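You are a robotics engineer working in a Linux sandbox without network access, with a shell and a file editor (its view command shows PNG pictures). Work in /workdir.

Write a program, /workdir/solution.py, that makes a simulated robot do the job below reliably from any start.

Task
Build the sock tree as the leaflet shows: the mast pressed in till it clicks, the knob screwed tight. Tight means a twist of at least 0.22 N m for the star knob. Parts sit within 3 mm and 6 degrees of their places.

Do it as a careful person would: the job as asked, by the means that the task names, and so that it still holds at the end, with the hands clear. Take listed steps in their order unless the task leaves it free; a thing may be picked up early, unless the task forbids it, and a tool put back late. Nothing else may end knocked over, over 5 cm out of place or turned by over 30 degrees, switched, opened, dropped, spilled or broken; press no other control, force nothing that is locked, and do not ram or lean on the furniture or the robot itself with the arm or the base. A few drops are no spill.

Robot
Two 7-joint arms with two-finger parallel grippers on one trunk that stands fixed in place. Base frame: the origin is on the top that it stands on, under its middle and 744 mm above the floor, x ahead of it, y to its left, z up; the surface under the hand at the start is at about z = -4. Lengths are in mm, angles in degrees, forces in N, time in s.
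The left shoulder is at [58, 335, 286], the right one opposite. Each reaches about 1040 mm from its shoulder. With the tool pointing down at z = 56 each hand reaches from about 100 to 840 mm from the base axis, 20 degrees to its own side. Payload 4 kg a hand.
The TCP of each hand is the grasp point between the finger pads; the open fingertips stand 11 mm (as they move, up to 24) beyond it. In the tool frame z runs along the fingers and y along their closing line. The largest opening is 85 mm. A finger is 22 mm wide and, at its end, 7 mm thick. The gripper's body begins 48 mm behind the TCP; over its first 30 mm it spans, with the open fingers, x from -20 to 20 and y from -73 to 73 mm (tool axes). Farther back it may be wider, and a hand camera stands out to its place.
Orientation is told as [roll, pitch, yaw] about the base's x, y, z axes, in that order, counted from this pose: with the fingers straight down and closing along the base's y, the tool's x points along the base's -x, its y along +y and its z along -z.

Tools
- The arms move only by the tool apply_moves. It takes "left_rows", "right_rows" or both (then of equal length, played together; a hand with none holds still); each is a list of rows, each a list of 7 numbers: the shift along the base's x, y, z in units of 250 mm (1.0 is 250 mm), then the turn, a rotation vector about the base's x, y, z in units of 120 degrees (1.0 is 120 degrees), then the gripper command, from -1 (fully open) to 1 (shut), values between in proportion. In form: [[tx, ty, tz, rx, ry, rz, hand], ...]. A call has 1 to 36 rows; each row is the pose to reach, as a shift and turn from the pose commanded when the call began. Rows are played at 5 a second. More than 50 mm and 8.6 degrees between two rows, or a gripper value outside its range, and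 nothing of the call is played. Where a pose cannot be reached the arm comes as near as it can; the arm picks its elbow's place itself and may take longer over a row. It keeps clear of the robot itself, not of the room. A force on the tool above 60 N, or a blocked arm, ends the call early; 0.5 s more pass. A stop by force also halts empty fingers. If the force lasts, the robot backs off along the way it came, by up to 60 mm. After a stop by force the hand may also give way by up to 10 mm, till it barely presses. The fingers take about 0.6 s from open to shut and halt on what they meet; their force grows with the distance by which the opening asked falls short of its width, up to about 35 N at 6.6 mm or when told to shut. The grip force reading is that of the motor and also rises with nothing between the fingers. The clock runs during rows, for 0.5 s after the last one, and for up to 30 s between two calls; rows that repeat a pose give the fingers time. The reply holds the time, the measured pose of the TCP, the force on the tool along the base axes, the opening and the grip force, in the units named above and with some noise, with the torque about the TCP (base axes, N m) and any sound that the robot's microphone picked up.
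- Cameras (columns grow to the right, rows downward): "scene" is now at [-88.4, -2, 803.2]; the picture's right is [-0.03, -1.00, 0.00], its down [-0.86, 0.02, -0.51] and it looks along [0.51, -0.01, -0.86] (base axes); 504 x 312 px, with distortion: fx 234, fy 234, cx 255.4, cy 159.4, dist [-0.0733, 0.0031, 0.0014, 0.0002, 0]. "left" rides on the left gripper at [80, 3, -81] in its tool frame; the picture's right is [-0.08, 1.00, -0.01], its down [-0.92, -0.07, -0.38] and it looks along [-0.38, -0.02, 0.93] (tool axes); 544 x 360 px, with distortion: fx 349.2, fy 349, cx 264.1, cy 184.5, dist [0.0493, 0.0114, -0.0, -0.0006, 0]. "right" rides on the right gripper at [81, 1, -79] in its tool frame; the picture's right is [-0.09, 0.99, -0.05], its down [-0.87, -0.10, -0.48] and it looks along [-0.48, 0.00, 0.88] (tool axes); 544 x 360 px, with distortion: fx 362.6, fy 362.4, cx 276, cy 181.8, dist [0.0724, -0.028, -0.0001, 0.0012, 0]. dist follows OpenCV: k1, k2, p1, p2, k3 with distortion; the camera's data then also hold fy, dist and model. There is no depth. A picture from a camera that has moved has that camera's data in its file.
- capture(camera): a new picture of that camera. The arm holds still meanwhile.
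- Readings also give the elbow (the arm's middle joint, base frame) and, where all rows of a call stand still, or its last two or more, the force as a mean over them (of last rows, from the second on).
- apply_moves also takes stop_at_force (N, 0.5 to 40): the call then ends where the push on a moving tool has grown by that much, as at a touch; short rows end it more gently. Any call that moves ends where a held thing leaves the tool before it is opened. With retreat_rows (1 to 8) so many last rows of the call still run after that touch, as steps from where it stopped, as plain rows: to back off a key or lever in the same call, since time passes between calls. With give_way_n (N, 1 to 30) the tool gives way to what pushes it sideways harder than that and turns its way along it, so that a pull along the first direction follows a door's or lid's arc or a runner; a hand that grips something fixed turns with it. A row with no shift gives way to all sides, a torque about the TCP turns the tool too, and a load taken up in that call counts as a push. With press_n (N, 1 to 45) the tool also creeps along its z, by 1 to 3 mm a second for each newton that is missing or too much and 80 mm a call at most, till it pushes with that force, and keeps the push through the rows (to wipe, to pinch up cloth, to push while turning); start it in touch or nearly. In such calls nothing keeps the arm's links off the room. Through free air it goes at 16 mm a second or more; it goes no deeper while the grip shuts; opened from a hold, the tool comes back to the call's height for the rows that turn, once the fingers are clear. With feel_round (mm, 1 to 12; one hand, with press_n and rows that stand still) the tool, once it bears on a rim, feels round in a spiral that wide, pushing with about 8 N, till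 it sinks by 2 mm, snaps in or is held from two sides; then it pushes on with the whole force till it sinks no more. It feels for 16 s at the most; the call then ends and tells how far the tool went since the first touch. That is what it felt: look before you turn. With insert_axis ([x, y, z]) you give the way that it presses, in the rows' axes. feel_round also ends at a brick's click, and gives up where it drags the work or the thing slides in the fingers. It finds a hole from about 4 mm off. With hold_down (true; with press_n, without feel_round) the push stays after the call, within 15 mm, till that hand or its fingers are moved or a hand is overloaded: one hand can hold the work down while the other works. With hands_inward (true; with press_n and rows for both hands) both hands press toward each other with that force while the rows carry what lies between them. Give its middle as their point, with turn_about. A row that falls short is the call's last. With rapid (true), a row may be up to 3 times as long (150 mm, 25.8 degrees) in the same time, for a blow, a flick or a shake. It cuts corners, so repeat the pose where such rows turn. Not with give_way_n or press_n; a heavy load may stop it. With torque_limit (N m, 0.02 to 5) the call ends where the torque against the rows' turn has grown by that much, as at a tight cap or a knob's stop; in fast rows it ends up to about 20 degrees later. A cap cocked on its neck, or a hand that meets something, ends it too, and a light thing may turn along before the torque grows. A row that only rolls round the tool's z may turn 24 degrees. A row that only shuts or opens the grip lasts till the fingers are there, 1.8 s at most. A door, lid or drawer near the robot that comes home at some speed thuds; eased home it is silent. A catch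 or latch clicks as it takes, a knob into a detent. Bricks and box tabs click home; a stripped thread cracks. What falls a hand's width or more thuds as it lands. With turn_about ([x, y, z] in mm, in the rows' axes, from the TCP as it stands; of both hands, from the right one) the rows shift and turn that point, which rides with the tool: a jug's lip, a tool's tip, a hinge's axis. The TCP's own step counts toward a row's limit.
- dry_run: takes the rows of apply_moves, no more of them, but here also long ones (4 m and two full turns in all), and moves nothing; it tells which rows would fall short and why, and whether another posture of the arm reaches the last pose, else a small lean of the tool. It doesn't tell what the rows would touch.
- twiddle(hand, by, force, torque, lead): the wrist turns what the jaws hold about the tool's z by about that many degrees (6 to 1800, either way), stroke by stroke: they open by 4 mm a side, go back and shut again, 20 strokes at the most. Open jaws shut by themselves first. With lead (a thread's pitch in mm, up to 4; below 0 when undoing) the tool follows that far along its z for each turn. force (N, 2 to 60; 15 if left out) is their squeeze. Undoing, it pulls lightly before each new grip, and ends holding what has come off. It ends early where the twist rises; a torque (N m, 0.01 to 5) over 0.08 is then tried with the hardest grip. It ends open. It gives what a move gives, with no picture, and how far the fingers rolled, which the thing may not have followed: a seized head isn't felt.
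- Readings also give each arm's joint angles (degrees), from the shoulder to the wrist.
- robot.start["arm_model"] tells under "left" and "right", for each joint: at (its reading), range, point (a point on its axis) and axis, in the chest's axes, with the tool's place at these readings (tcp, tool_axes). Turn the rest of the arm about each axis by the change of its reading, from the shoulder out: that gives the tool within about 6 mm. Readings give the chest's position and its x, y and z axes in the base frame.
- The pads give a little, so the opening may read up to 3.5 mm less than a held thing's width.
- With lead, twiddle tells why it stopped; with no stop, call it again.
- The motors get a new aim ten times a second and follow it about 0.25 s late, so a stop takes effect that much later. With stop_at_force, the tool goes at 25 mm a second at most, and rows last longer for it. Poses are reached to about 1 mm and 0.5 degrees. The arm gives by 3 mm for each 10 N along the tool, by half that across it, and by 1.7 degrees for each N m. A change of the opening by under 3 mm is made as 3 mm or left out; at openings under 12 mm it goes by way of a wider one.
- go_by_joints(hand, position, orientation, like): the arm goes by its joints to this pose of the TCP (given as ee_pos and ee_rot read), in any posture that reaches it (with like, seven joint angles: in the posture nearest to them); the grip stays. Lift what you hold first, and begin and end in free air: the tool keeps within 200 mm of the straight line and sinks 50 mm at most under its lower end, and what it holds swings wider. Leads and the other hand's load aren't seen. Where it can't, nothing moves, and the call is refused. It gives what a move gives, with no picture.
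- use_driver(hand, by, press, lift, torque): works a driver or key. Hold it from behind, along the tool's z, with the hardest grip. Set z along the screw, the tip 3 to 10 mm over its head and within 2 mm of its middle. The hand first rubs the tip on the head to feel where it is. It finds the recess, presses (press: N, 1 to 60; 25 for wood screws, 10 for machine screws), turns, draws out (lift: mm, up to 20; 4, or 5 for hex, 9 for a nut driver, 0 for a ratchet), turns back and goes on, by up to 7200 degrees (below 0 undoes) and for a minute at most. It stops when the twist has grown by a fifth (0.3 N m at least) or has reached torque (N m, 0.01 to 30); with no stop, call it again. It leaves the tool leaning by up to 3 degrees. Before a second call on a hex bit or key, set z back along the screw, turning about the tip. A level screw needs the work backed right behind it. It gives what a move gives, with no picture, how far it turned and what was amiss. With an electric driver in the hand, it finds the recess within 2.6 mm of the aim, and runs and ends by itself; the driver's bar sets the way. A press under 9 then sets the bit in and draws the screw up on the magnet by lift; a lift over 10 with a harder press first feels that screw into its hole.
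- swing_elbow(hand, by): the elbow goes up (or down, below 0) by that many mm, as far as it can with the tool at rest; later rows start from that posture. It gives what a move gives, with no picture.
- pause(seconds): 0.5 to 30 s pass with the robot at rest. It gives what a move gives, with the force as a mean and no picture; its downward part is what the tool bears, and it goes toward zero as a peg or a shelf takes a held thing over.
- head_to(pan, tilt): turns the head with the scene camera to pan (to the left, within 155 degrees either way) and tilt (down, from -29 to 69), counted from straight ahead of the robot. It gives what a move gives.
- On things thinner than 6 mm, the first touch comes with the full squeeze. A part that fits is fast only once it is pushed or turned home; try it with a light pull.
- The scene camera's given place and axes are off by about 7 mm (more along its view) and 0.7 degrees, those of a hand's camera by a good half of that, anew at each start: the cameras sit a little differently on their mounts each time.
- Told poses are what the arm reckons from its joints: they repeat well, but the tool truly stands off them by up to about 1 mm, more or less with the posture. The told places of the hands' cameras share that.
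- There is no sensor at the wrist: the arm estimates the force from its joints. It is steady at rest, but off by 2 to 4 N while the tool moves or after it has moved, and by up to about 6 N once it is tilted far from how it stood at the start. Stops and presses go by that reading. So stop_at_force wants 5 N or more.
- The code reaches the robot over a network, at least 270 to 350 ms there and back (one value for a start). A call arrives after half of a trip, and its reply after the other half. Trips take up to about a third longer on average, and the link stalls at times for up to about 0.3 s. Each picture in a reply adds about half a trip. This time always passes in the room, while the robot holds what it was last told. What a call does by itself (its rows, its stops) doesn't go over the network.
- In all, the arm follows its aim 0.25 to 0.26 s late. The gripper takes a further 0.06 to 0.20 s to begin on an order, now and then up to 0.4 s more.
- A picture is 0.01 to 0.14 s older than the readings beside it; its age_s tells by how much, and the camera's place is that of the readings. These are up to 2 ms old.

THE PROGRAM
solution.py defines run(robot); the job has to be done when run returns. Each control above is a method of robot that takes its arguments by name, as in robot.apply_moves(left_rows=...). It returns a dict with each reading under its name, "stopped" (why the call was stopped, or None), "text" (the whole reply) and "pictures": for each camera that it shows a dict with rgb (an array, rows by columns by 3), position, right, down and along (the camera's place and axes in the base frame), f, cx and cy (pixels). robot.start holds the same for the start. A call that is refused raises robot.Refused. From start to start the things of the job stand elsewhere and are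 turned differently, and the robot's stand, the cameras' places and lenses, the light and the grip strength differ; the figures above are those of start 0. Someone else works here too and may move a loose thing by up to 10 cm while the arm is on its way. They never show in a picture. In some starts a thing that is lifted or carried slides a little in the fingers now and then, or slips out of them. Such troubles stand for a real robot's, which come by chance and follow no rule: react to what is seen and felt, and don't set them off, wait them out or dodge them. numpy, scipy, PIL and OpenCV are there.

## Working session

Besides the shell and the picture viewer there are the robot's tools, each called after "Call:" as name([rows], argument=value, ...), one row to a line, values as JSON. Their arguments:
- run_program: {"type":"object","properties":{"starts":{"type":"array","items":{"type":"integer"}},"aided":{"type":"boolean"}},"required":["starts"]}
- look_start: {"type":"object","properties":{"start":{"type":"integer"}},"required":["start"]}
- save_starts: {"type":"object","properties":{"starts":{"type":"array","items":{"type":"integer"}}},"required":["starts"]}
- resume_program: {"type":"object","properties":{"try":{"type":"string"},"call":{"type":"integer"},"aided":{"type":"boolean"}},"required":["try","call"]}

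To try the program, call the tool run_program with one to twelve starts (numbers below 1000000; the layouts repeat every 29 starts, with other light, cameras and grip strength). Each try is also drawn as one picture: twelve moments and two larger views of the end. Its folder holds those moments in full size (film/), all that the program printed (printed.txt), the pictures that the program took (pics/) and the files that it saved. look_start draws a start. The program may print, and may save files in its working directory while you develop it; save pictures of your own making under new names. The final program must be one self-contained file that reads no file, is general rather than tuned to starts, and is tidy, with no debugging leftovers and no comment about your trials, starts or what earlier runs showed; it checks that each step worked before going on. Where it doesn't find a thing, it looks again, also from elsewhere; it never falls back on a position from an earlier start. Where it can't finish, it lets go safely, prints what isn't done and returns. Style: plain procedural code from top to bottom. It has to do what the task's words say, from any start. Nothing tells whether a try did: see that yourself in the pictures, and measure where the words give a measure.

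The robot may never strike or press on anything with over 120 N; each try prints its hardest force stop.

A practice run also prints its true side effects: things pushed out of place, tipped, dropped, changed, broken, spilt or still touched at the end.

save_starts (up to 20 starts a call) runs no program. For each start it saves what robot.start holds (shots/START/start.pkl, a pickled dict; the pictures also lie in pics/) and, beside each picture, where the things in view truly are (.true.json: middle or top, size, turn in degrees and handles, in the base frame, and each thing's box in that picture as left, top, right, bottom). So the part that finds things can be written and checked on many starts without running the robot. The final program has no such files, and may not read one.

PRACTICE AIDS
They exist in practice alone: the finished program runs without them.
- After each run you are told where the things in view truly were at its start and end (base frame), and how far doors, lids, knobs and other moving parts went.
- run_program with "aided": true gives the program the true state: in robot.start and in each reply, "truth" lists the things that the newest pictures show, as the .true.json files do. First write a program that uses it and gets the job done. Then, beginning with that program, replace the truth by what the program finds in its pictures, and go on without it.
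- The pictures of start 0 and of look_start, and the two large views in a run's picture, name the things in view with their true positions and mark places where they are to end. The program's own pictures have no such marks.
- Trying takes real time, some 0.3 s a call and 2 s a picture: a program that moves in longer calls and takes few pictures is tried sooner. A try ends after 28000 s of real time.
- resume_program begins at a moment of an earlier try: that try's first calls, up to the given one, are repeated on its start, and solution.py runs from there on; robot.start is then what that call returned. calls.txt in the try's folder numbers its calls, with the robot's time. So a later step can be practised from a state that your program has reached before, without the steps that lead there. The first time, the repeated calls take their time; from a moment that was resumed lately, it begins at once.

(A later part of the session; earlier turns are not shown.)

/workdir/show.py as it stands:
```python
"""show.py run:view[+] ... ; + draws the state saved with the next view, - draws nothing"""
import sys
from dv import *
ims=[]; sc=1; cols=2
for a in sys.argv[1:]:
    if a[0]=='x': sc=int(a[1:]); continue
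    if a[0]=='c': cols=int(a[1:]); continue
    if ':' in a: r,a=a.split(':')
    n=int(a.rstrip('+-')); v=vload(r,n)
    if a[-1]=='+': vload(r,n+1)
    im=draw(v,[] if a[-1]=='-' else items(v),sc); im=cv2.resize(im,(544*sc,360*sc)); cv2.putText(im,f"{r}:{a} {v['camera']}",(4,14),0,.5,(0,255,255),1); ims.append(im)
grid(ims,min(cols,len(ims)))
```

Call:
run_program(starts=[35,39,40,41,43,45,46,47], aided=true)

```text
start 35: the program ran to its end; ended at 1512 s after 547 calls; force stops 0; side effects: none; picture: runs/026_start35/film.png
truly, at the start (base frame, mm): square hub middle [244.0, 118.0, 15.0], turned -143.0 degrees; drying arm middle [764.0, -126.0, 10.0], turned 168.0 degrees; drying arm middle [755.0, -253.0, 8.0], turned -18.0 degrees; drying arm middle [486.0, 152.0, 10.0], turned -72.0 degrees; drying arm middle [587.0, -177.0, 27.0], turned -133.0 degrees; clamp disc middle [194.0, 36.0, 12.0], turned -139.0 degrees; wooden mast middle [321.0, 73.0, 20.0], turned 52.0 degrees; star knob middle [308.0, 181.0, 14.0], turned 11.0 degrees; sock tree foot middle [449.0, -51.0, 25.0], turned 141.0 degrees; sock tree leaflet middle [229.0, -209.0, 128.0], turned 138.0 degrees; sock tree board middle [468.0, -29.0, 10.0], turned 141.0 degrees
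truly, at the end (base frame, mm): square hub middle [450.0, -51.0, 188.0], turned -129.0 degrees; drying arm middle [499.0, 9.0, 201.0], turned 51.0 degrees; drying arm middle [510.0, -100.0, 201.0], turned -39.0 degrees; drying arm middle [390.0, -2.0, 201.0], turned 141.0 degrees; drying arm middle [400.0, -111.0, 201.0], turned -129.0 degrees; clamp disc middle [450.0, -51.0, 219.0], turned 159.0 degrees; wooden mast middle [450.0, -51.0, 127.0], turned 51.0 degrees; star knob middle [450.0, -51.0, 237.0], turned 64.0 degrees; empty can middle [734.0, -784.0, 157.0], turned -119.0 degrees; canning lid middle [859.0, -647.0, 198.0], turned -139.0 degrees; sock tree leaflet middle [229.0, -209.0, 128.0], turned 138.0 degrees; new apple sauce jar middle [796.0, -725.0, 148.0], turned -139.0 degrees
truly, parts that move: jar sealer head slides from 0 (shut) to 38 (open) mm: 0.3 at the start, 0.3 to 0.3 on the way, 0.3 at the end
The sock tree is built.
calls 547 views 181 cpu 256 t 1512.0

start 39: the program ran to its end; ended at 1409 s after 507 calls; force stops 0; side effects: none; picture: runs/026_start39/film.png
truly, at the start (base frame, mm): square hub middle [483.0, 315.0, 16.0], turned -23.0 degrees; drying arm middle [531.0, -357.0, 11.0], turned 68.0 degrees; drying arm middle [548.0, -159.0, 28.0], turned -37.0 degrees; drying arm middle [553.0, -256.0, 29.0], turned 167.0 degrees; drying arm middle [665.0, -246.0, 11.0], turned 75.0 degrees; clamp disc middle [665.0, 264.0, 14.0], turned -60.0 degrees; wooden mast middle [576.0, 129.0, 21.0], turned -3.0 degrees; star knob middle [669.0, 186.0, 15.0], turned 159.0 degrees; sock tree foot middle [535.0, -19.0, 26.0], turned 87.0 degrees; sock tree board middle [564.0, -21.0, 12.0], turned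 87.0 degrees; sock tree leaflet middle [242.0, -43.0, 129.0], turned 80.0 degrees
truly, at the end (base frame, mm): square hub middle [535.0, -19.0, 188.0], turned 87.0 degrees; drying arm middle [532.0, -96.0, 201.0], turned -93.0 degrees; drying arm middle [612.0, -22.0, 201.0], turned -3.0 degrees; drying arm middle [458.0, -15.0, 201.0], turned 177.0 degrees; drying arm middle [539.0, 59.0, 201.0], turned 87.0 degrees; clamp disc middle [535.0, -18.0, 218.0], turned 99.0 degrees; wooden mast middle [535.0, -19.0, 127.0], turned -3.0 degrees; star knob middle [535.0, -19.0, 237.0], turned 3.0 degrees; canning lid middle [316.0, -689.0, 211.0], turned -160.0 degrees; new plum jam jar middle [316.0, -689.0, 155.0], turned -160.0 degrees; jar sealer head middle [558.0, -806.0, 296.0], slid to 0.3 (shut 0.0, open 38.0); jar sealer middle [509.0, -814.0, 235.0], turned 177.0 degrees; empty can middle [115.0, -684.0, 156.0], turned -173.0 degrees; new apple sauce jar middle [154.0, -741.0, 155.0], turned 142.0 degrees
truly, parts that move: jar sealer head slides from 0 (shut) to 38 (open) mm: 0.3 at the start, 0.3 to 0.3 on the way, 0.3 at the end; jar sealer pump slides from 0 (shut) to 43 (open) mm: -0 at the start, -0 to -0 on the way, -0 at the end
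The sock tree is built.
calls 507 views 168 cpu 235 t 1408.5

start 40: the program ran to its end; ended at 863 s after 349 calls; force stops 0; side effects: pb arm0 was dropped, not set down; picture: runs/026_start40/film.png
truly, at the start (base frame, mm): square hub middle [431.0, 319.0, 19.0], turned 85.0 degrees; drying arm middle [607.0, -288.0, 13.0], turned -92.0 degrees; drying arm middle [641.0, -202.0, 31.0], turned 146.0 degrees; drying arm middle [733.0, -54.0, 13.0], turned 82.0 degrees; drying arm middle [646.0, -299.0, 13.0], turned 114.0 degrees; clamp disc middle [576.0, 299.0, 16.0], turned 80.0 degrees; wooden mast middle [526.0, 194.0, 25.0], turned 116.0 degrees; star knob middle [359.0, 216.0, 11.0], turned -76.0 degrees; sock tree foot middle [535.0, 24.0, 29.0], turned 100.0 degrees; sock tree leaflet middle [250.0, -48.0, 132.0], turned 106.0 degrees; sock tree board middle [564.0, 30.0, 14.0], turned 100.0 degrees
truly, at the end (base frame, mm): square hub middle [535.0, 24.0, 190.0], turned -170.0 degrees; drying arm middle [449.0, 6.0, 22.0], turned -147.0 degrees; drying arm middle [521.0, 101.0, 198.0], turned 100.0 degrees; drying arm middle [458.0, 11.0, 201.0], turned -170.0 degrees; drying arm middle [646.0, -299.0, 13.0], turned 114.0 degrees; clamp disc middle [576.0, 299.0, 16.0], turned 80.0 degrees; wooden mast middle [535.0, 24.0, 129.0], turned -80.0 degrees; star knob middle [359.0, 216.0, 11.0], turned -76.0 degrees; canning lid middle [439.0, -688.0, 203.0], turned -167.0 degrees; new plum jam jar middle [439.0, -688.0, 152.0], turned -167.0 degrees; canning lid middle [363.0, -713.0, 203.0], turned -180.0 degrees; new apple sauce jar middle [363.0, -713.0, 152.0], turned -180.0 degrees; jar sealer pump middle [621.0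, -790.0, 268.0], slid to -0.0 (shut 0.0, open 43.0); empty can middle [278.0, -719.0, 157.0], turned -160.0 degrees; jar sealer head middle [737.0, -737.0, 302.0], slid to 0.3 (shut 0.0, open 39.0); jar sealer middle [691.0, -755.0, 240.0], turned -170.0 degrees
truly, parts that move: jar sealer pump slides from 0 (shut) to 43 (open) mm: -0 at the start, -0 to -0 on the way, -0 at the end; jar sealer head slides from 0 (shut) to 39 (open) mm: 0.3 at the start, 0.3 to 0.3 on the way, 0.3 at the end
Stopped: the arm cannot be made out in the fingers. Not done: fit arm 3, fit arm 4, fit disc, fit knob, screw the knob tight.
calls 349 views 129 cpu 182 t 862.8

start 41: the program ran to its end; ended at 1286 s after 472 calls; force stops 0; side effects: none; picture: runs/026_start41/film.png
truly, at the start (base frame, mm): square hub middle [419.0, 205.0, 12.0], turned -21.0 degrees; drying arm middle [665.0, -496.0, 2.0], turned 124.0 degrees; drying arm middle [655.0, -219.0, 24.0], turned -129.0 degrees; drying arm middle [589.0, -299.0, 24.0], turned -6.0 degrees; drying arm middle [677.0, -115.0, 7.0], turned -110.0 degrees; clamp disc middle [480.0, 256.0, 9.0], turned -104.0 degrees; wooden mast middle [564.0, 92.0, 17.0], turned 4.0 degrees; star knob middle [645.0, 146.0, 11.0], turned 140.0 degrees; sock tree leaflet middle [292.0, -215.0, 125.0], turned 87.0 degrees; sock tree foot middle [560.0, -79.0, 23.0], turned 94.0 degrees; sock tree board middle [589.0, -77.0, 7.0], turned 94.0 degrees
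truly, at the end (base frame, mm): square hub middle [561.0, -78.0, 194.0], turned -86.0 degrees; drying arm middle [566.0, -160.0, 208.0], turned -86.0 degrees; drying arm middle [556.0, 3.0, 208.0], turned 93.0 degrees; drying arm middle [642.0, -73.0, 208.0], turned 4.0 degrees; drying arm middle [479.0, -84.0, 208.0], turned -176.0 degrees; clamp disc middle [560.0, -79.0, 226.0], turned 4.0 degrees; wooden mast middle [560.0, -79.0, 129.0], turned 94.0 degrees; star knob middle [560.0, -79.0, 246.0], turned -69.0 degrees; new plum jam jar middle [409.0, -786.0, 150.0], turned 174.0 degrees; canning lid middle [309.0, -794.0, 205.0], turned 174.0 degrees; new apple sauce jar middle [309.0, -794.0, 150.0], turned 174.0 degrees; sock tree leaflet middle [292.0, -215.0, 125.0], turned 87.0 degrees; empty can middle [224.0, -790.0, 151.0], turned -166.0 degrees; jar sealer head middle [672.0, -859.0, 266.0], slid to 0.2 (shut 0.0, open 34.0); jar sealer pump middle [567.0, -894.0, 237.0], slid to -0.0 (shut 0.0, open 37.0)
truly, parts that move: jar sealer head slides from 0 (shut) to 34 (open) mm: 0.2 at the start, 0.2 to 0.2 on the way, 0.2 at the end; jar sealer pump slides from 0 (shut) to 37 (open) mm: -0 at the start, -0 to -0 on the way, -0 at the end
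The sock tree is built.
calls 472 views 162 cpu 218 t 1285.9

start 43: the program ran to its end; ended at 1412 s after 491 calls; force stops 0; side effects: none; picture: runs/026_start43/film.png
truly, at the start (base frame, mm): square hub middle [126.0, 70.0, 17.0], turned -31.0 degrees; drying arm middle [609.0, 103.0, 2.0], turned 162.0 degrees; drying arm middle [614.0, -174.0, 14.0], turned 134.0 degrees; drying arm middle [663.0, -43.0, 17.0], turned 42.0 degrees; drying arm middle [636.0, -300.0, 14.0], turned 39.0 degrees; clamp disc middle [180.0, 160.0, 17.0], turned -142.0 degrees; wooden mast middle [314.0, 122.0, 24.0], turned 46.0 degrees; star knob middle [296.0, 214.0, 19.0], turned -172.0 degrees; sock tree foot middle [426.0, -26.0, 31.0], turned 135.0 degrees; sock tree board middle [445.0, -6.0, 14.0], turned 135.0 degrees; sock tree leaflet middle [242.0, -212.0, 132.0], turned 135.0 degrees
truly, at the end (base frame, mm): square hub middle [426.0, -26.0, 212.0], turned 136.0 degrees; drying arm middle [364.0, 35.0, 227.0], turned 136.0 degrees; drying arm middle [486.0, 36.0, 227.0], turned 46.0 degrees; drying arm middle [366.0, -87.0, 227.0], turned -134.0 degrees; drying arm middle [488.0, -86.0, 227.0], turned -44.0 degrees; clamp disc middle [426.0, -26.0, 246.0], turned 153.0 degrees; wooden mast middle [426.0, -26.0, 144.0], turned 46.0 degrees; star knob middle [426.0, -26.0, 267.0], turned -11.0 degrees; canning lid middle [708.0, -730.0, 207.0], turned -145.0 degrees; canning lid middle [807.0, -622.0, 207.0], turned 172.0 degrees; empty can middle [641.0, -783.0, 158.0], turned -125.0 degrees; new apple sauce jar middle [708.0, -730.0, 154.0], turned -145.0 degrees; new plum jam jar middle [807.0, -622.0, 154.0], turned 172.0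 degrees; empty can middle [588.0, -836.0, 158.0], turned -165.0 degrees; sock tree leaflet middle [242.0, -212.0, 132.0], turned 135.0 degrees
The sock tree is built.
calls 491 views 164 cpu 240 t 1412.0

start 45: the program ran to its end; ended at 2122 s after 877 calls; force stops 0; side effects: none; picture: runs/026_start45/film.png
truly, at the start (base frame, mm): square hub middle [343.0, 261.0, 21.0], turned -53.0 degrees; drying arm middle [702.0, -298.0, 15.0], turned 89.0 degrees; drying arm middle [644.0, -167.0, 15.0], turned 121.0 degrees; drying arm middle [684.0, -175.0, 28.0], turned -139.0 degrees; drying arm middle [623.0, 61.0, 9.0], turned 166.0 degrees; clamp disc middle [275.0, 163.0, 18.0], turned 98.0 degrees; wooden mast middle [379.0, 83.0, 27.0], turned -149.0 degrees; star knob middle [391.0, 180.0, 20.0], turned 66.0 degrees; sock tree foot middle [448.0, -62.0, 32.0], turned 125.0 degrees; sock tree board middle [472.0, -46.0, 15.0], turned 125.0 degrees; sock tree leaflet middle [235.0, -213.0, 133.0], turned 125.0 degrees
truly, at the end (base frame, mm): square hub middle [448.0, -62.0, 209.0], turned -146.0 degrees; drying arm middle [496.0, -132.0, 225.0], turned -56.0 degrees; drying arm middle [518.0, -14.0, 221.0], turned 34.0 degrees; drying arm middle [378.0, -110.0, 221.0], turned -145.0 degrees; drying arm middle [400.0, 8.0, 217.0], turned 124.0 degrees; clamp disc middle [404.0, -1.0, 243.0], turned 106.0 degrees; wooden mast middle [449.0, -62.0, 142.0], turned 34.0 degrees; star knob middle [392.0, 180.0, 20.0], turned 66.0 degrees; canning lid middle [684.0, -747.0, 206.0], turned -155.0 degrees; canning lid middle [603.0, -804.0, 206.0], turned -155.0 degrees; new plum jam jar middle [684.0, -747.0, 154.0], turned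 -155.0 degrees; new apple sauce jar middle [603.0, -804.0, 154.0], turned -155.0 degrees; empty can middle [527.0, -845.0, 165.0], turned -135.0 degrees; sock tree leaflet middle [235.0, -213.0, 133.0], turned 125.0 degrees
truly, parts that move: jar sealer head slides from 0 (shut) to 34 (open) mm: 0.2 at the start, 0.2 to 0.2 on the way, 0.2 at the end
Stopped: the disc is not to be found. Not done: fit disc, fit knob, screw the knob tight.
calls 877 views 353 cpu 305 t 2121.9

start 46: the program ran to its end; ended at 1932 s after 887 calls; force stops 0; side effects: none; picture: runs/026_start46/film.png
truly, at the start (base frame, mm): square hub middle [492.0, 350.0, 15.0], turned -8.0 degrees; drying arm middle [641.0, -206.0, 26.0], turned -176.0 degrees; drying arm middle [682.0, -272.0, 9.0], turned -167.0 degrees; drying arm middle [585.0, -123.0, 26.0], turned 160.0 degrees; drying arm middle [759.0, -40.0, 0.0], turned 101.0 degrees; clamp disc middle [534.0, 441.0, 11.0], turned -155.0 degrees; wooden mast middle [603.0, 242.0, 20.0], turned 172.0 degrees; star knob middle [635.0, 306.0, 14.0], turned 91.0 degrees; sock tree leaflet middle [291.0, 182.0, 126.0], turned 88.0 degrees; sock tree foot middle [559.0, 86.0, 25.0], turned 84.0 degrees; sock tree board middle [588.0, 83.0, 9.0], turned 84.0 degrees
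truly, at the end (base frame, mm): square hub middle [559.0, 86.0, 199.0], turned -5.0 degrees; drying arm middle [551.0, 3.0, 211.0], turned -95.0 degrees; drying arm middle [607.0, -159.0, 33.0], turned -76.0 degrees; drying arm middle [566.0, 169.0, 210.0], turned 85.0 degrees; drying arm middle [476.0, 94.0, 207.0], turned 175.0 degrees; clamp disc middle [534.0, 441.0, 10.0], turned -155.0 degrees; wooden mast middle [559.0, 86.0, 133.0], turned -95.0 degrees; star knob middle [635.0, 306.0, 14.0], turned 91.0 degrees; jar sealer head middle [538.0, -702.0, 267.0], slid to 0.2 (shut 0.0, open 33.0); canning lid middle [192.0, -576.0, 214.0], turned 164.0 degrees; new plum jam jar middle [288.0, -647.0, 155.0], turned -141.0 degrees; jar sealer middle [496.0, -706.0, 214.0], turned 174.0 degrees; new apple sauce jar middle [192.0, -576.0, 155.0], turned 164.0 degrees; sock tree leaflet middle [291.0, 182.0, 126.0], turned 88.0 degrees
truly, parts that move: jar sealer head slides from 0 (shut) to 33 (open) mm: 0.2 at the start, 0.2 to 0.2 on the way, 0.2 at the end; jar sealer pump slides from 0 (shut) to 37 (open) mm: -0 at the start, -0 to -0 on the way, -0 at the end
Stopped: the arm is not to be found. Not done: fit arm 4, fit disc, fit knob, screw the knob tight.
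calls 887 views 348 cpu 272 t 1932.0

start 47: the program ran to its end; ended at 1533 s after 533 calls; force stops 0; side effects: none; picture: runs/026_start47/film.png
truly, at the start (base frame, mm): square hub middle [403.0, 149.0, 15.0], turned -61.0 degrees; drying arm middle [421.0, -493.0, 0.0], turned 40.0 degrees; drying arm middle [690.0, -114.0, 9.0], turned -105.0 degrees; drying arm middle [603.0, -95.0, 9.0], turned 57.0 degrees; drying arm middle [584.0, 50.0, 9.0], turned 172.0 degrees; clamp disc middle [609.0, 270.0, 12.0], turned -99.0 degrees; wooden mast middle [532.0, 104.0, 19.0], turned 4.0 degrees; star knob middle [456.0, 285.0, 14.0], turned 79.0 degrees; sock tree leaflet middle [213.0, -64.0, 127.0], turned 98.0 degrees; sock tree foot middle [505.0, -60.0, 25.0], turned 94.0 degrees; sock tree board middle [533.0, -58.0, 9.0], turned 94.0 degrees
truly, at the end (base frame, mm): square hub middle [505.0, -60.0, 197.0], turned -87.0 degrees; drying arm middle [587.0, -57.0, 211.0], turned 2.0 degrees; drying arm middle [509.0, -143.0, 211.0], turned -87.0 degrees; drying arm middle [423.0, -64.0, 211.0], turned -177.0 degrees; drying arm middle [502.0, 22.0, 211.0], turned 92.0 degrees; clamp disc middle [505.0, -61.0, 229.0], turned -143.0 degrees; wooden mast middle [505.0, -60.0, 132.0], turned 94.0 degrees; star knob middle [505.0, -60.0, 249.0], turned -131.0 degrees; new plum jam jar middle [358.0, -768.0, 153.0], turned 174.0 degrees; jar sealer head middle [625.0, -838.0, 283.0], slid to 0.2 (shut 0.0, open 36.0); new apple sauce jar middle [259.0, -776.0, 153.0], turned 174.0 degrees; jar sealer middle [580.0, -851.0, 225.0], turned -176.0 degrees
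truly, parts that move: jar sealer head slides from 0 (shut) to 36 (open) mm: 0.2 at the start, 0.2 to 0.2 on the way, 0.2 at the end; jar sealer pump slides from 0 (shut) to 40 (open) mm: -0 at the start, -0 to -0 on the way, -0 at the end
The sock tree is built.
calls 533 views 175 cpu 241 t 1533.0
```

```bash
cd /workdir; grep -c TESTDROP runs/026*/log.txt | tr '\n' ' '; echo; grep "TROUBLE" runs/026*/log.txt | grep -v "slipped out" | sed 's/runs.026_//; s/.log.txt//' | uniq -f3 | cut -c1-110; grep -v "CHECKP\|update_pl\|TRAVEL F" runs/026_start40/log.txt | sed -n '/TESTDROP arm/,$p' | sed 's/\], \[<.*>\]) ->/]) ->/' | head -60 | cut -c1-220
```

```text
runs/026_start35/log.txt:5 runs/026_start39/log.txt:5 runs/026_start40/log.txt:2 runs/026_start41/log.txt:4 runs/026_start43/log.txt:5 runs/026_start45/log.txt:3 runs/026_start46/log.txt:3 runs/026_start47/log.txt:5 
start35:[91 t238]  TROUBLE the hub did not come between the fingers
start35:[116 t290]  TROUBLE the hub has been moved
start39:[464 t1136]  TROUBLE the knob has been moved
start40:[273 t672]   TROUBLE the arm cannot be made out in the fingers
start41:[47 t142]  TROUBLE the mast has been moved
start41:[426 t1022]   TROUBLE the knob cannot be made out in the fingers
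start43:[448 t1147]  TROUBLE the knob has been moved
start45:[478 t1175]   TROUBLE the disc is not to be found
start46:[94 t245]  TROUBLE the hub did not come between the fingers
start46:[220 t544]   TROUBLE the arm has slid in the fingers
start46:[469 t1058]   TROUBLE the arm is not to be found
start47:[92 t241]  TROUBLE the hub did not come between the fingers
start47:[477 t1166]  TROUBLE the knob has been moved
[233 t586]  TESTDROP arm 3 [  10.9 -100.7  270.3]
[236 t590]  TROUBLE the arm slipped out
[236 t590] build(arm)
[236 t590]  search(arm)
[238 t593]   look([left, right], arr(9, 3), 360) -> view86 
[238 t593]    detect(arm, [view86]) -> [[0.34, <[ 669.2 -356.5   11.8] z[91 41 -9] x[-41  91  -1]>]] 
[240 t597]   look([left, right], arr(9, 3), 360) -> view87 
[240 t597]    detect(arm, [view87]) -> [[0.41, <[ 670.  -354.9   12.6] z[91 41 11] x[-41  91  -3]>], [0.34, <[579.3 -19.9  40.2] z[-90 -39  19] x[ 38 -92 -10]>]] 
[240 t597]  locate(arm 3)
[242 t601]   look([left, right], arr(25, 3), 215) -> view88 
[244 t604]   look([left], arr(25, 3), 215, list8) -> view89 
[244 t604]    detect(arm, [view88, view89]) -> [[0.33, <[581.9 -19.5  27.7] z[-88 -36  29] x[ 37 -93  -4]>]] 
[244 t604]  options 435 [('5.25', 'right', '[90.   0.   5.4]', '200.00'), ('5.25', 'right', '[90.   0.   5.4]', '200.00'), ('5.49', 'right', '[90.   0.   5.4]', '200.00')]
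[246 t614]  > swing_elbow {'hand': 'left', 'by': 200} STOP: None {'left hand out of reach, approached as far as the arm can': 'row 1'} ([470.0, 480.3, 329.9], 'F', [1.3, -0.5, -0.7], 'M', [0.28, 0.11, -0.14], 'w', 14.8)
[249 t622]  ends_borne(arm 3, <[582.1 -19.2  27.7] z[-88 -36  29] x[ 37 -93  -4]>, view90) -> True 
[249 t622]  unmoved(arm 3, view90) -> True 
[249 t622]  grasp(right, arm 3, {..}, <[ 615.1 -103.8   41.9] z[-29  -8 -95] x[-37  93   4]>)
[250 t622]   > apply_moves {'stop_at_force': 9} STOP: None  ([615.0, -104.6, 43.1], 'F', [1.5, 1.5, 1.1], 'M', [-0.07, 0.08, -0.12], 'w', 33.2)
[251 t627]   shut 11.2 23.8 [1.6, 1.4, 1.0]
[251 t627]  -> True
[252 t627]  ends_borne(arm 3, <[582.1 -20.   29.5] z[-88 -36  29] x[ 37 -93  -4]>, view91) -> True 
[253 t630]  hand_over(right, list28)
[258 t640]   see_held(right, [view92, view93]) -> None 
[258 t640]      seat 0.33 d [0.8 0.2 1.8] [-0.  -0.5  0. ] c [ 596.1 -102.2  135.9] ([595.0, -102.0, 141.0], -178.0, 136)
[259 t644]   grasp(left, arm 3, {..}, <[631.9 -89.7 157.2] z[ -6 -71 -70] x[ 98 -17   9]>)
[260 t644]    > apply_moves {'stop_at_force': 9} STOP: None  ([632.2, -89.7, 156.9], 'F', [0.0, -1.2, -1.1], 'M', [-0.03, 0.08, -0.13], 'w', 26.8)
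[261 t649]    shut 11.2 24.0 [-0.4, -0.8, -1.5]
[261 t649]   -> True
[261 t649]   let_go(right)
[263 t652]  -> True
[265 t655]  > swing_elbow {'hand': 'right', 'by': 200} STOP: None {'right hand out of reach, approached as far as the arm can': 'row 1'} ([469.8, -479.6, 329.9], 'F', [0.8, 1.4, 1.0], 'M', [0.06, 0.09, -0.12], 'w', 23.2)
[268 t664]  insert(left, 0, view94)
[268 t664]   look_on(left, <[537.6   6.8 201.3] z[  0   0 100] x[ 18 -98   0]>)
[271 t672]    look([right], arr(90, 3), 220, list36) -> view95 
[271 t672]   -> True
[273 t672]   see_tree([hub], [537.6   6.8 210.4], [view94, view96]) -> None 
[273 t672]      tree 0.56 d [0.2 0.  0.2] [-0.8]
[273 t672]   TROUBLE the arm cannot be made out in the fingers
[274 t678] build(arm)
[278 t694]  insert(left, 1, view98)
[278 t694]   look_on(left, <[552.3  27.  201.5] z[  0   0 100] x[99 16  0]>)
[280 t698]    look([right], arr(90, 3), 220, list34) -> view99 
[280 t698]   -> True
[282 t698]   see_tree([hub], [552.3  27.  210.7], [view98, view100]) -> None 
[282 t698]      tree 0.55 d [-0.   0.8  0.1] [0.9]
[282 t698]   see_held(left, [view100, view101]) -> None 
[282 t698]      seat 0.22 d [-0.8 -0.1  0.1] [-0.  -0.1 -0. ] c [611.2  37.2 272.2] ([610.0, 40.0, 276.0], 9.0, 90)
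[284 t703]   > apply_moves {'stop_at_force': 7} STOP: None  ([570.0, 31.6, 244.4], 'F', [0.5, -1.2, 0.0], 'M', [0.19, 0.19, -0.08], 'w', 10.8)
[286 t706]   see_tree([hub], [552.3  27.  210.7], [view98, view102]) -> None 
[286 t706]      tree 0.53 d [ 0.  -0.   0.1] [0.1]
[286 t706]   TROUBLE the arm cannot be made out in the fingers
[287 t713] build(arm)
[287 t713]  put_down(left)
[288 t716]  -> False
[291 t720]  insert(left, 1, view104)
[291 t720]   look_on(left, <[552.3  27.7 201.8] z[  0   0 100] x[98 18  0]>)
[293 t723]    look([right], arr(90, 3), 220, list36) -> view105 
[293 t723]   -> True
[295 t723]   see_tree([hub], [552.3  27.7 210.9], [view104, view106]) -> None 
[295 t723]      tree 0.55 d [0.2 0.2 0. ] [0.1]
```

```bash
cd /workdir && grep -v "CHECKP\|update_pl\|TRAVEL F" runs/026_start46/log.txt | grep -A12 "TESTDROP arm" | tail -13 | cut -c1-200
```

```text
[328 t777]  TESTDROP arm 3 [ 60.1 -91.6 346.2]
[331 t781]  TROUBLE the arm slipped out
[331 t781] build(arm)
[331 t781]  search(arm)
[333 t783]   look([left, right], arr(9, 3), 360) -> view117 
[333 t783]    detect(arm, [view117], []) -> [] 
[335 t786]   look([left, right], arr(9, 3), 360) -> view118 
[335 t786]    detect(arm, [view118], []) -> [] 
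[337 t789]   look([left, right], arr(9, 3), 360) -> view119 
[337 t789]    detect(arm, [view119], []) -> [] 
[339 t793]   look([left, right], arr(9, 3), 360) -> view120 
[339 t793]    detect(arm, [view120], []) -> [] 
[341 t798]   look([left, right], arr(9, 3), 360) -> view121 
```

```bash
cd /workdir && ./py show.py 026_start40:88+ 90 93+ 101+ 026_start46:117 118
```

```text
(no output)
```

View /workdir/tmp/a.png

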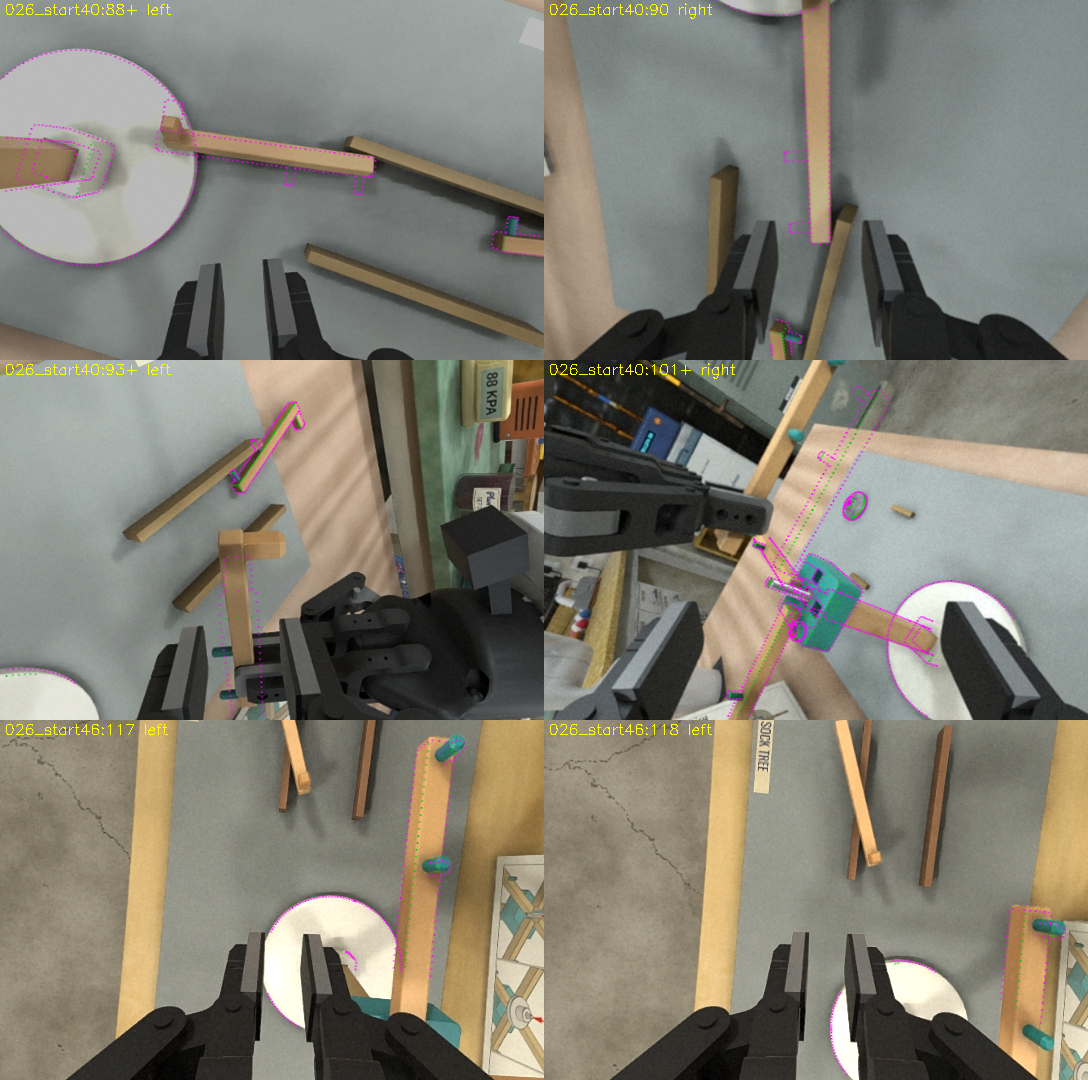

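```bash
cd /workdir && for r in 35 46 47; do grep "detect(hub\|shut\|TROUBLE" runs/026_start$r/log.txt | grep -B2 -A1 "hub did not come" | sed 's/\], \[<.*>\]) ->/]) ->/' | cut -c1-150; done; for r in 39 43 47; do grep "detect(knob\|unmoved(knob\|TROUBLE the knob" runs/026_start$r/log.txt | grep -B2 -A2 "knob has been moved" | sed 's/\], \[<.*>\]) ->/]) ->/' | cut -c1-150; done;  grep "detect(knob\|unmoved(knob\|TROUBLE the knob\|see_held(\|grasp(.*knob\|put_down(\|hand_over(" runs/026_start41/log.txt | grep -B5 -A8 "knob cannot" | sed 's/\], \[<.*>\]) ->/]) ->/' | cut -c1-150
```

```text
[84 t220]    detect(hub, [view33, view34]) -> [[0.78, <[244.6 117.3   3.6] z[  0   0 100] x[80 61  0]>]] 
[89 t234]   shut 0.0 22.5 [-0.1, 0.0, 0.3]
[91 t238]  TROUBLE the hub did not come between the fingers
[95 t243]    detect(hub, [view36, view37]) -> [[0.79, <[234.  177.9   3.7] z[  0   0 100] x[79 61  0]>]] 
[87 t227]    detect(hub, [view33, view34]) -> [[0.81, <[492.2 350.    2.5] z[  0   0 100] x[15 99  0]>]] 
[92 t242]   shut 0.0 28.4 [-1.5, -0.5, 1.6]
[94 t245]  TROUBLE the hub did not come between the fingers
[98 t251]    detect(hub, [view36, view37]) -> [[0.77, <[534.7 294.5   2.4] z[  0   0 100] x[16 99  0]>]] 
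[85 t224]    detect(hub, [view33, view34]) -> [[0.81, <[402.8 149.6   3.9] z[  0   0 100] x[87 49  0]>]] 
[90 t237]   shut 0.0 24.7 [-2.0, -1.6, -0.1]
[92 t241]  TROUBLE the hub did not come between the fingers
[96 t246]    detect(hub, [view36, view37]) -> [[0.79, <[467.1 202.2   3.3] z[  0   0 100] x[78 63  0]>]] 
[461 t1128]    detect(knob, [view152, view153]) -> [[0.57, <[561.6  53.8  10.3] z[40 46 79] x[ 91 -13 -39]>]] 
[464 t1136]  unmoved(knob, view154) -> False 
[464 t1136]  TROUBLE the knob has been moved
[468 t1147]    detect(knob, [view155, view156]) -> [[0.55, <[563.5  54.5   7.5] z[29 38 88] x[ 96  -9 -28]>]] 
[470 t1154]  unmoved(knob, view157) -> True 
[445 t1140]    detect(knob, [view148, view149]) -> [[0.74, <[302.6 288.4   7.1] z[  1  -2 100] x[  -8 -100   -2]>]] 
[448 t1147]  unmoved(knob, view150) -> False 
[448 t1147]  TROUBLE the knob has been moved
[452 t1154]    detect(knob, [view151, view152]) -> [[0.60, <[228.  239.9   7.6] z[  2  -1 100] x[90 43 -2]>]] 
[454 t1161]  unmoved(knob, view153) -> True 
[473 t1152]    detect(knob, [view157, view158]) -> [[0.54, <[406.5  43.1  26.3] z[   2   -4 -100] x[87 50  0]>]] 
[477 t1166]  unmoved(knob, view159) -> False 
[477 t1166]  TROUBLE the knob has been moved
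[481 t1171]    detect(knob, [view160, view161]) -> [[0.59, <[406.9  43.6  23.7] z[  -2   -3 -100] x[87 49 -3]>]] 
[483 t1178]  unmoved(knob, view162) -> True 
[415 t997]    detect(knob, [view145, view146]) -> [[0.50, <[598.4  52.1  22. ] z[  -3   -2 -100] x[100  -2  -3]>]] 
[418 t1003]  unmoved(knob, view147) -> True 
[418 t1003]  grasp(left, knob, {..}, <[602.9  54.7  33.7] z[-25 -14 -96] x[ 84  46 -29]>)
[421 t1011]  put_down(left, upright=True)
[421 t1011]  hand_over(left, [[2.62, {..}], [2.62, {..}], [2.85, {..}], [2.85, {..}]])
[426 t1022]   TROUBLE the knob cannot be made out in the fingers
[426 t1022]  put_down(left, upright=True)
[427 t1028]  hand_over(left, [[2.62, {..}], [2.62, {..}], [2.85, {..}], [2.85, {..}]])
[431 t1034]   see_held(left, [view150, view151]) -> None 
[432 t1038]   grasp(right, knob, {..}, <[634.4  87.6 333.2] z[-29  95 -13] x[96 29 -4]>)
[445 t1063]   see_held(right, [view154, view155]) -> None 
[449 t1069]   see_held(right, [view156, view157]) -> None 
[454 t1077]   see_held(right, [view158, view159]) -> None 
```

```bash
cd /workdir && ls && wc -l src/*.py && cat src/e_find.py
```

```text
build.py
collect.py
data
dev_tail.py
dv.py
ex1.py
ex2.py
ex3.py
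ex4.py
kit0.py
lg.sh
lib0.py
pics
py
runs
shots
show.py
solution.py
src
st.sh
start0
tile.py
tmp
  134 src/a_base.py
  103 src/b_shapes.py
  241 src/c_see.py
  315 src/d_move.py
  235 src/e_find.py
  183 src/f_look.py
  416 src/g_hand.py
  319 src/h_build.py
 1946 total
# ---------------------------------------------------------------- finding things in pictures

LEAST_RATING = {"mast": 0.4, "hub": 0.4, "arm": 0.28, "disc": 0.38, "knob": 0.3}


def edge_map(views, height, cell):
    """The pictures' edges laid onto a level plane: its grid, and each edge's strength and doubled direction."""
    corners = square(0.5, x=0.5, y=0.5)
    seen = np.concatenate([at_height(view, corners * view["rgb"].shape[1::-1], height) for view in views])
    low, high = np.maximum(seen.min(0)[:2], (-150, -800)), np.minimum(seen.max(0)[:2], (1100, 800))
    x, y = np.meshgrid(*(np.arange(a, max(b, a + 100), cell) for a, b in zip(low, high)))
    grid = np.stack([x, y, np.full_like(x, height)], -1)
    total, count = np.zeros(x.shape, complex), np.zeros(x.shape)
    for view in views:
        pixels = project(view, grid)
        flat = np.log(sample(cv2.GaussianBlur(view["image"], (0, 0), 0.7), pixels) + 0.15)
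        flat = 2 * flat - 1.4 * flat.mean(-1, keepdims=True)
        slope = cv2.Sobel(flat, -1, 1, 0) / 8 + 1j * cv2.Sobel(flat, -1, 0, 1) / 8
        doubled = (slope ** 2).sum(-1)
        total += in_picture(view, pixels) * doubled / (np.abs(doubled) + 0.04 ** 2)
        count += in_picture(view, pixels)
    field = total / np.maximum(count, 1)
    return grid, np.dstack([field.real, field.imag]).astype(np.float32)


def outline_places(views, height, outline, yaws, cell, most):
    """The level poses at which an outline best lies on the pictures' edges."""
    grid, field = edge_map(views, height, cell)
    field = cv2.GaussianBlur(field, (0, 0), 0.8)
    corners = (outline[:, 0] + 1j * outline[:, 1]) / cell
    sides = [(a, b - a, int(abs(b - a)) + 1) for a, b in zip(corners, np.roll(corners, -1))]
    points = np.concatenate([a + side * (np.arange(count) + 0.5) / count for a, side, count in sides])
    normals = np.concatenate([np.full(count, 1j * side / abs(side)) for _, side, count in sides])
    half = int(np.abs(points).max()) + 2
    field = np.pad(field, ((half, half), (half, half), (0, 0)))
    scores = []
    for spin in np.exp(1j * np.radians(yaws)):
        spots, doubled = np.round(points * spin) + half * (1 + 1j), (normals * spin) ** 2
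        pattern = np.zeros((2 * half + 1, 2 * half + 1, 2), np.float32)
        np.add.at(pattern, (spots.imag.astype(int), spots.real.astype(int)), np.c_[doubled.real, doubled.imag])
        scores.append(cv2.matchTemplate(field, pattern, cv2.TM_CCORR) / len(points))
    best, yaw = np.max(scores, 0), np.array(yaws)[np.argmax(scores, 0)]
    peaks = (best == cv2.dilate(best, np.ones((11, 11)))) & (best > 0.12)
    return [pose(grid[peaks][k], Z * yaw[peaks][k]) for k in np.argsort(-best[peaks])[:most]]


def blobs(view, colour, height, least, most):
    """The middle pixels of the patches of a colour whose area, at that height, is within these bounds."""
    mask = (likeness(cv2.GaussianBlur(view["image"], (0, 0), 0.7), colour) > 0.35).astype(np.uint8)
    _, _, stats, middles = cv2.connectedComponentsWithStats(mask)
    depth = dot(at_height(view, middles[1:], height) - view["eye"][:3, 3], view["eye"][:3, 2])
    area = stats[1:, cv2.CC_STAT_AREA] * (depth / view["f"]) ** 2
    return middles[1:][(area > least) & (area < most) & (depth < 650)]


def guesses(name, view):
    """Lists of poses in which the part may lie, one list for each spot that looks like it."""
    scale, level = SITE["scale"], SITE["level"]
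    over, sideways = pose(turn=X * 180), pose(turn=X * 90)

    def lying(spot, turns):
        return [pose(spot, Z * yaw) @ tipped @ pose(-middle(name)) for tipped, yaws in turns for yaw in yaws]

    if name == "hub":
        spots = at_height(view, blobs(view, "teal", level + 15, 700, 7000), level + 12)
        return [lying(spot, [(pose(), range(0, 90, 18)), (sideways, range(0, 180, 20))]) for spot in spots]
    if name == "knob":
        spots = at_height(view, blobs(view, "red", level + 12, 300, 1800), level + 11)
        turns = [(pose(), (0, 20, 40)), (over, (0, 20, 40)), (sideways, range(0, 360, 30))]
        return [lying(spot, turns) for spot in spots]
    if name == "disc":
        spots = outline_places([view], level + 4, ring(26.4 * scale), [0], 2.0, 4)
        return [lying(spot[:3, 3] + 4 * Z, [(pose(), [0]), (over, [0])]) for spot in spots]
    if name == "mast":
        spots = outline_places([view], level + 18, oblong(84, 11) * scale, range(0, 180, 3), 2.5, 4)
        return [[spot @ pose(turn=Y * turn) @ pose(-Z * (84 * scale + off))
                 for turn in (90, -90) for off in (-10, 0, 10, 20)] for spot in spots]
    found = []
    for pegs in itertools.permutations(blobs(view, "teal", level + 15, 6, 260)[:24], 2):
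        poses = []
        for roll, heights in (*itertools.product((90, -90), ((3, 3), (24, 28), (14, 5))),
                              (0, (39, 39)), (0, (26, 18)), (0, (14, 18))):
            inner, outer = (at_height(view, peg, level + height) for peg, height in zip(pegs, heights))
            if abs(norm(outer - inner) / (scale * (PEGS[1] - PEGS[0])) - 1) < 0.15:
                along = unit(outer - inner)
                poses.append(frame((inner + outer) / 2, across(Z, along), along) @ pose(turn=X * roll)
                             @ pose(-scale * np.array([np.mean(PEGS), 0, 18.5])))
        found += [poses] if poses else []
    return found


def on_board(points, margin):
    return (np.abs(carry(inv(SITE["board"]), points))[:, :2] + margin < (355, 153)).all()


def plausible(name, at):
    """From 0 to 1, whether a part could lie like this: near the board, not sunk into it and not high over it."""
    u, v, height = carry(inv(SITE["board"]) @ at, shape(name)["points"]).T
    ground = np.select([np.abs(v) > 175, (np.abs(u) > 335) | (np.abs(v) > 142)], [-45, -BOARD_THICK])
    sunk = np.max(ground - height)
    amiss = max(sunk - 3, height.min() - 25, 0)
    return (abs(u.mean()) < 620 and abs(v.mean()) < 380) / (1 + (amiss / 11) ** 2)


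def same_spot(name, a, b):
    """Whether two poses can only be two readings of one part."""
    pegs = np.outer(PEGS, X) + 18 * Z
    if kind(name) == "arm" and norm((carry(a, pegs)[:, None] - carry(b, pegs))[..., :2]).min(1).max() < 15:
        return True
    boxes = shape(name)["boxes"]
    return gaps((a @ boxes[:1])[None], b @ boxes[:1])[0] < -5


def showing(name, at, views, share=0.5):
    """The views that show most of a part, the nearest first."""
    points = carry(at, shape(name)["points"][::7])
    return sorted((view for view in views if in_sight(view, points).mean() > share),
                  key=lambda view: norm(view["eye"][:3, 3] - points.mean(0)))


def rated_fit(name, at, views):
    """Fits a loose part. Its rating drops where the pose is unlikely or a piece of it is out of sight."""
    form = shape(name)
    at, score = fit(form, at, views, (4, 3, 2, 2))
    seen = np.any([in_sight(view, carry(at, form["points"])) for view in views], 0)
    least = min(seen[form["piece"] == piece].mean() for piece in set(form["piece"]))
    return score * plausible(name, at) * (0.7 + 0.3 * least), at


def best_of(items):
    return max(items, key=lambda item: item[0], default=(0, None))


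def polish(name, at, views):
    """Fits a part anew from tilts all round its pose, as it may lie propped on an edge."""
    best = rated_fit(name, at, views)
    for _ in range(2):
        at = best[1]
        pivot = frame(centre(name, at), Z, at[:3, 2] + X / 99 if name == "mast" else at[:3, 0] + X / 99)
        pitch = 6 if kind(name) in SLIM else 13
        tilts = [pivot @ pose(turn=(a, b, 0)) @ inv(pivot) for a in (-13, 0, 13) for b in (-pitch, 0, pitch)]
        best = best_of([best] + [rated_fit(name, tilt @ at, views) for tilt in tilts])
    return best


def detect(name, views, known):
    """Where such a part lies in the views: (rating, pose), the best first. The known poses are tried as well."""
    form, found = shape(name), []
    for view in views:
        for poses in guesses(name, view) + [[at] for at in known]:
            poses = [at for at in poses if plausible(name, at) > 0.15 and in_sight(view, centre(name, at)[None])[0]]
            tried = sorted((fit(form, at, [view], (6, 4, 2), (5, 5, 3, 3, 3, 8)) for at in poses), key=lambda t: -t[1])
            for at, first in tried[:3]:
                used = showing(name, at, views)[:4]
                if first > max(0.25, tried[0][1] - 0.1) and used:
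                    ray = unit(centre(name, at) - view["eye"][:3, 3])
                    at = max((shifted(at, ray * by) for by in (0, -5, 5, -10, 10, -16, 16)),
                             key=lambda at: support([match_edges(form, at, v, 2) for v in used]))
                    found.append(rated_fit(name, at, used))
    distinct = []
    for score, at in sorted(found, key=lambda item: -item[0]):
        if score > 0.2 and showing(name, at, views) and not any(same_spot(name, at, kept) for _, kept in distinct):
            distinct.append(polish(name, at, showing(name, at, views)[:4]))
    return sorted(distinct, key=lambda item: -item[0])


def rough_board(view):
    """The board in a picture of the head's camera, a grey oblong with wood all round: (rating, pose)."""
    rim, outward = (shape("board")[key][shape("board")["piece"] == 0] for key in ("points", "faces"))
    rated = []
    for at in outline_places([view], 0, oblong(355, 153), range(0, 180, 2), 10.0, 12):
        inside, outside = (sample(view["image"], project(view, carry(at, rim + outward * by))) for by in (-26, 22))
        warmer = np.log((outside + 0.05) / (inside + 0.05)) @ (1, 0, -1)
        rated.append((np.mean(warmer > 0.12), at))
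    return best_of(rated)


def balance_colours(views):
    """Sets each camera's gains so that the board comes out as (1, 1, 1)."""
    points = carry(SITE["board"], list(itertools.product(range(-320, 321, 10), range(-120, 121, 10), [0])))
    for camera in {view["camera"] for view in views}:
        greys = [sample(v["rgb"], project(v, points[in_sight(v, points)])) for v in views if v["camera"] == camera]
        SITE["gain"][camera] = 1 / np.median(np.concatenate(greys), 0)
    for view in views:
        develop(view)


def fit_board(views):
    """Fits the board with its rack and notes it as a fixed thing."""
    spread = (15, 15, 0.02, 0.01, 0.01, 3, 3, 3)
    starts = [SITE["board"] @ pose((0, 0, SITE["level"] - SITE["board"][2, 3]), Z * turn) for turn in (0, 180)]
    fits = [fit(shape("board"), at, views, (20, 12, 6, 3, 2), spread, pivot=at) for at in starts]
    _, at = best_of((score, at) for at, score in fits)
    SITE["board"] = frame(at[:3, 3], Z, at[:3, 0])
    SITE["fixed"]["board"] = at @ shape("board")["boxes"]


def fit_leaflet(views):
    """Finds the leaflet, which leans back beside the board, and notes it as a fixed thing. Gives its rating."""
    form = shape("leaflet")

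    def rated(at, score):
        """A fit counts as far as it has paper inside its rim and wood outside, and more behind the foot."""
        inside, outside = (carry(at, form["points"] + by * form["faces"]) for by in (-10, 10))
        borne = [in_sight(view, outside) * likeness(sample(view["image"], project(view, inside)), "white")
                 * likeness(sample(view["image"], project(view, outside)), "wood") for view in views]
        sides = carry(inv(SITE["board"]), [at[:3, 3], PLACE["foot"][:3, 3]])[:, 1]
        return score * np.max(borne, 0).mean() * (1 if sides.prod() > 0 else 0.6), at

    SITE["screens"], tried = np.zeros((0, 4, 4)), []
    for turn, u, v in itertools.product((0, 180), range(-160, 161, 40), (195, 225, 260)):
        stand = SITE["board"] @ pose(turn=Z * turn) @ pose((u, v, -BOARD_THICK))
        leaning = stand @ pose(turn=X * 62)
        tried.append(rated(*fit(form, leaning, views, (20, 12, 5), (40, 40, 0.1, 0.1, 0.02, 8), stand)))
    tried.sort(key=lambda item: -item[0])
    score, at = best_of(rated(*fit(form, at, views, (10, 6, 3, 2), (9, 9, 1, 0.3, 0.3, 3))) for _, at in tried[:6])
    SITE["screens"] = np.array([at @ box((-214, 214), (-2, 302), (-8, 2))])
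    SITE["fixed"]["leaflet"] = [SITE["screens"][0], at @ box((-235, 235), (110, 325), (-20, 14)),
                                frame(at[:3, 3], Z, at[:3, 0]) @ box((-235, 235), (125, 215), (0, 240))]
    return score


def rough_foot(views, scales):
    """The foot on the board, for a kit of one of these scales: (support, pose, scale)."""
    tried = [(0, None, None)]
    for scale in scales:
        form = make_shape(KIT["foot"], scale, 3.0)
        spots = outline_places(views, SITE["level"] + 10, ring(74.4 * scale), [0], 3.0, 30)
        for spot in [spot for spot in spots if on_board(spot[None, :3, 3], 20)][:3]:
            for yaw in (0, 22, 45, 67):
                at, score = fit(form, spot @ pose(-10 * Z, Z * yaw), views, (8, 5, 3), (8, 8, 8, 0.01, 0.01, 15))
                tried.append((score, at, scale))
    return best_of(tried)
```

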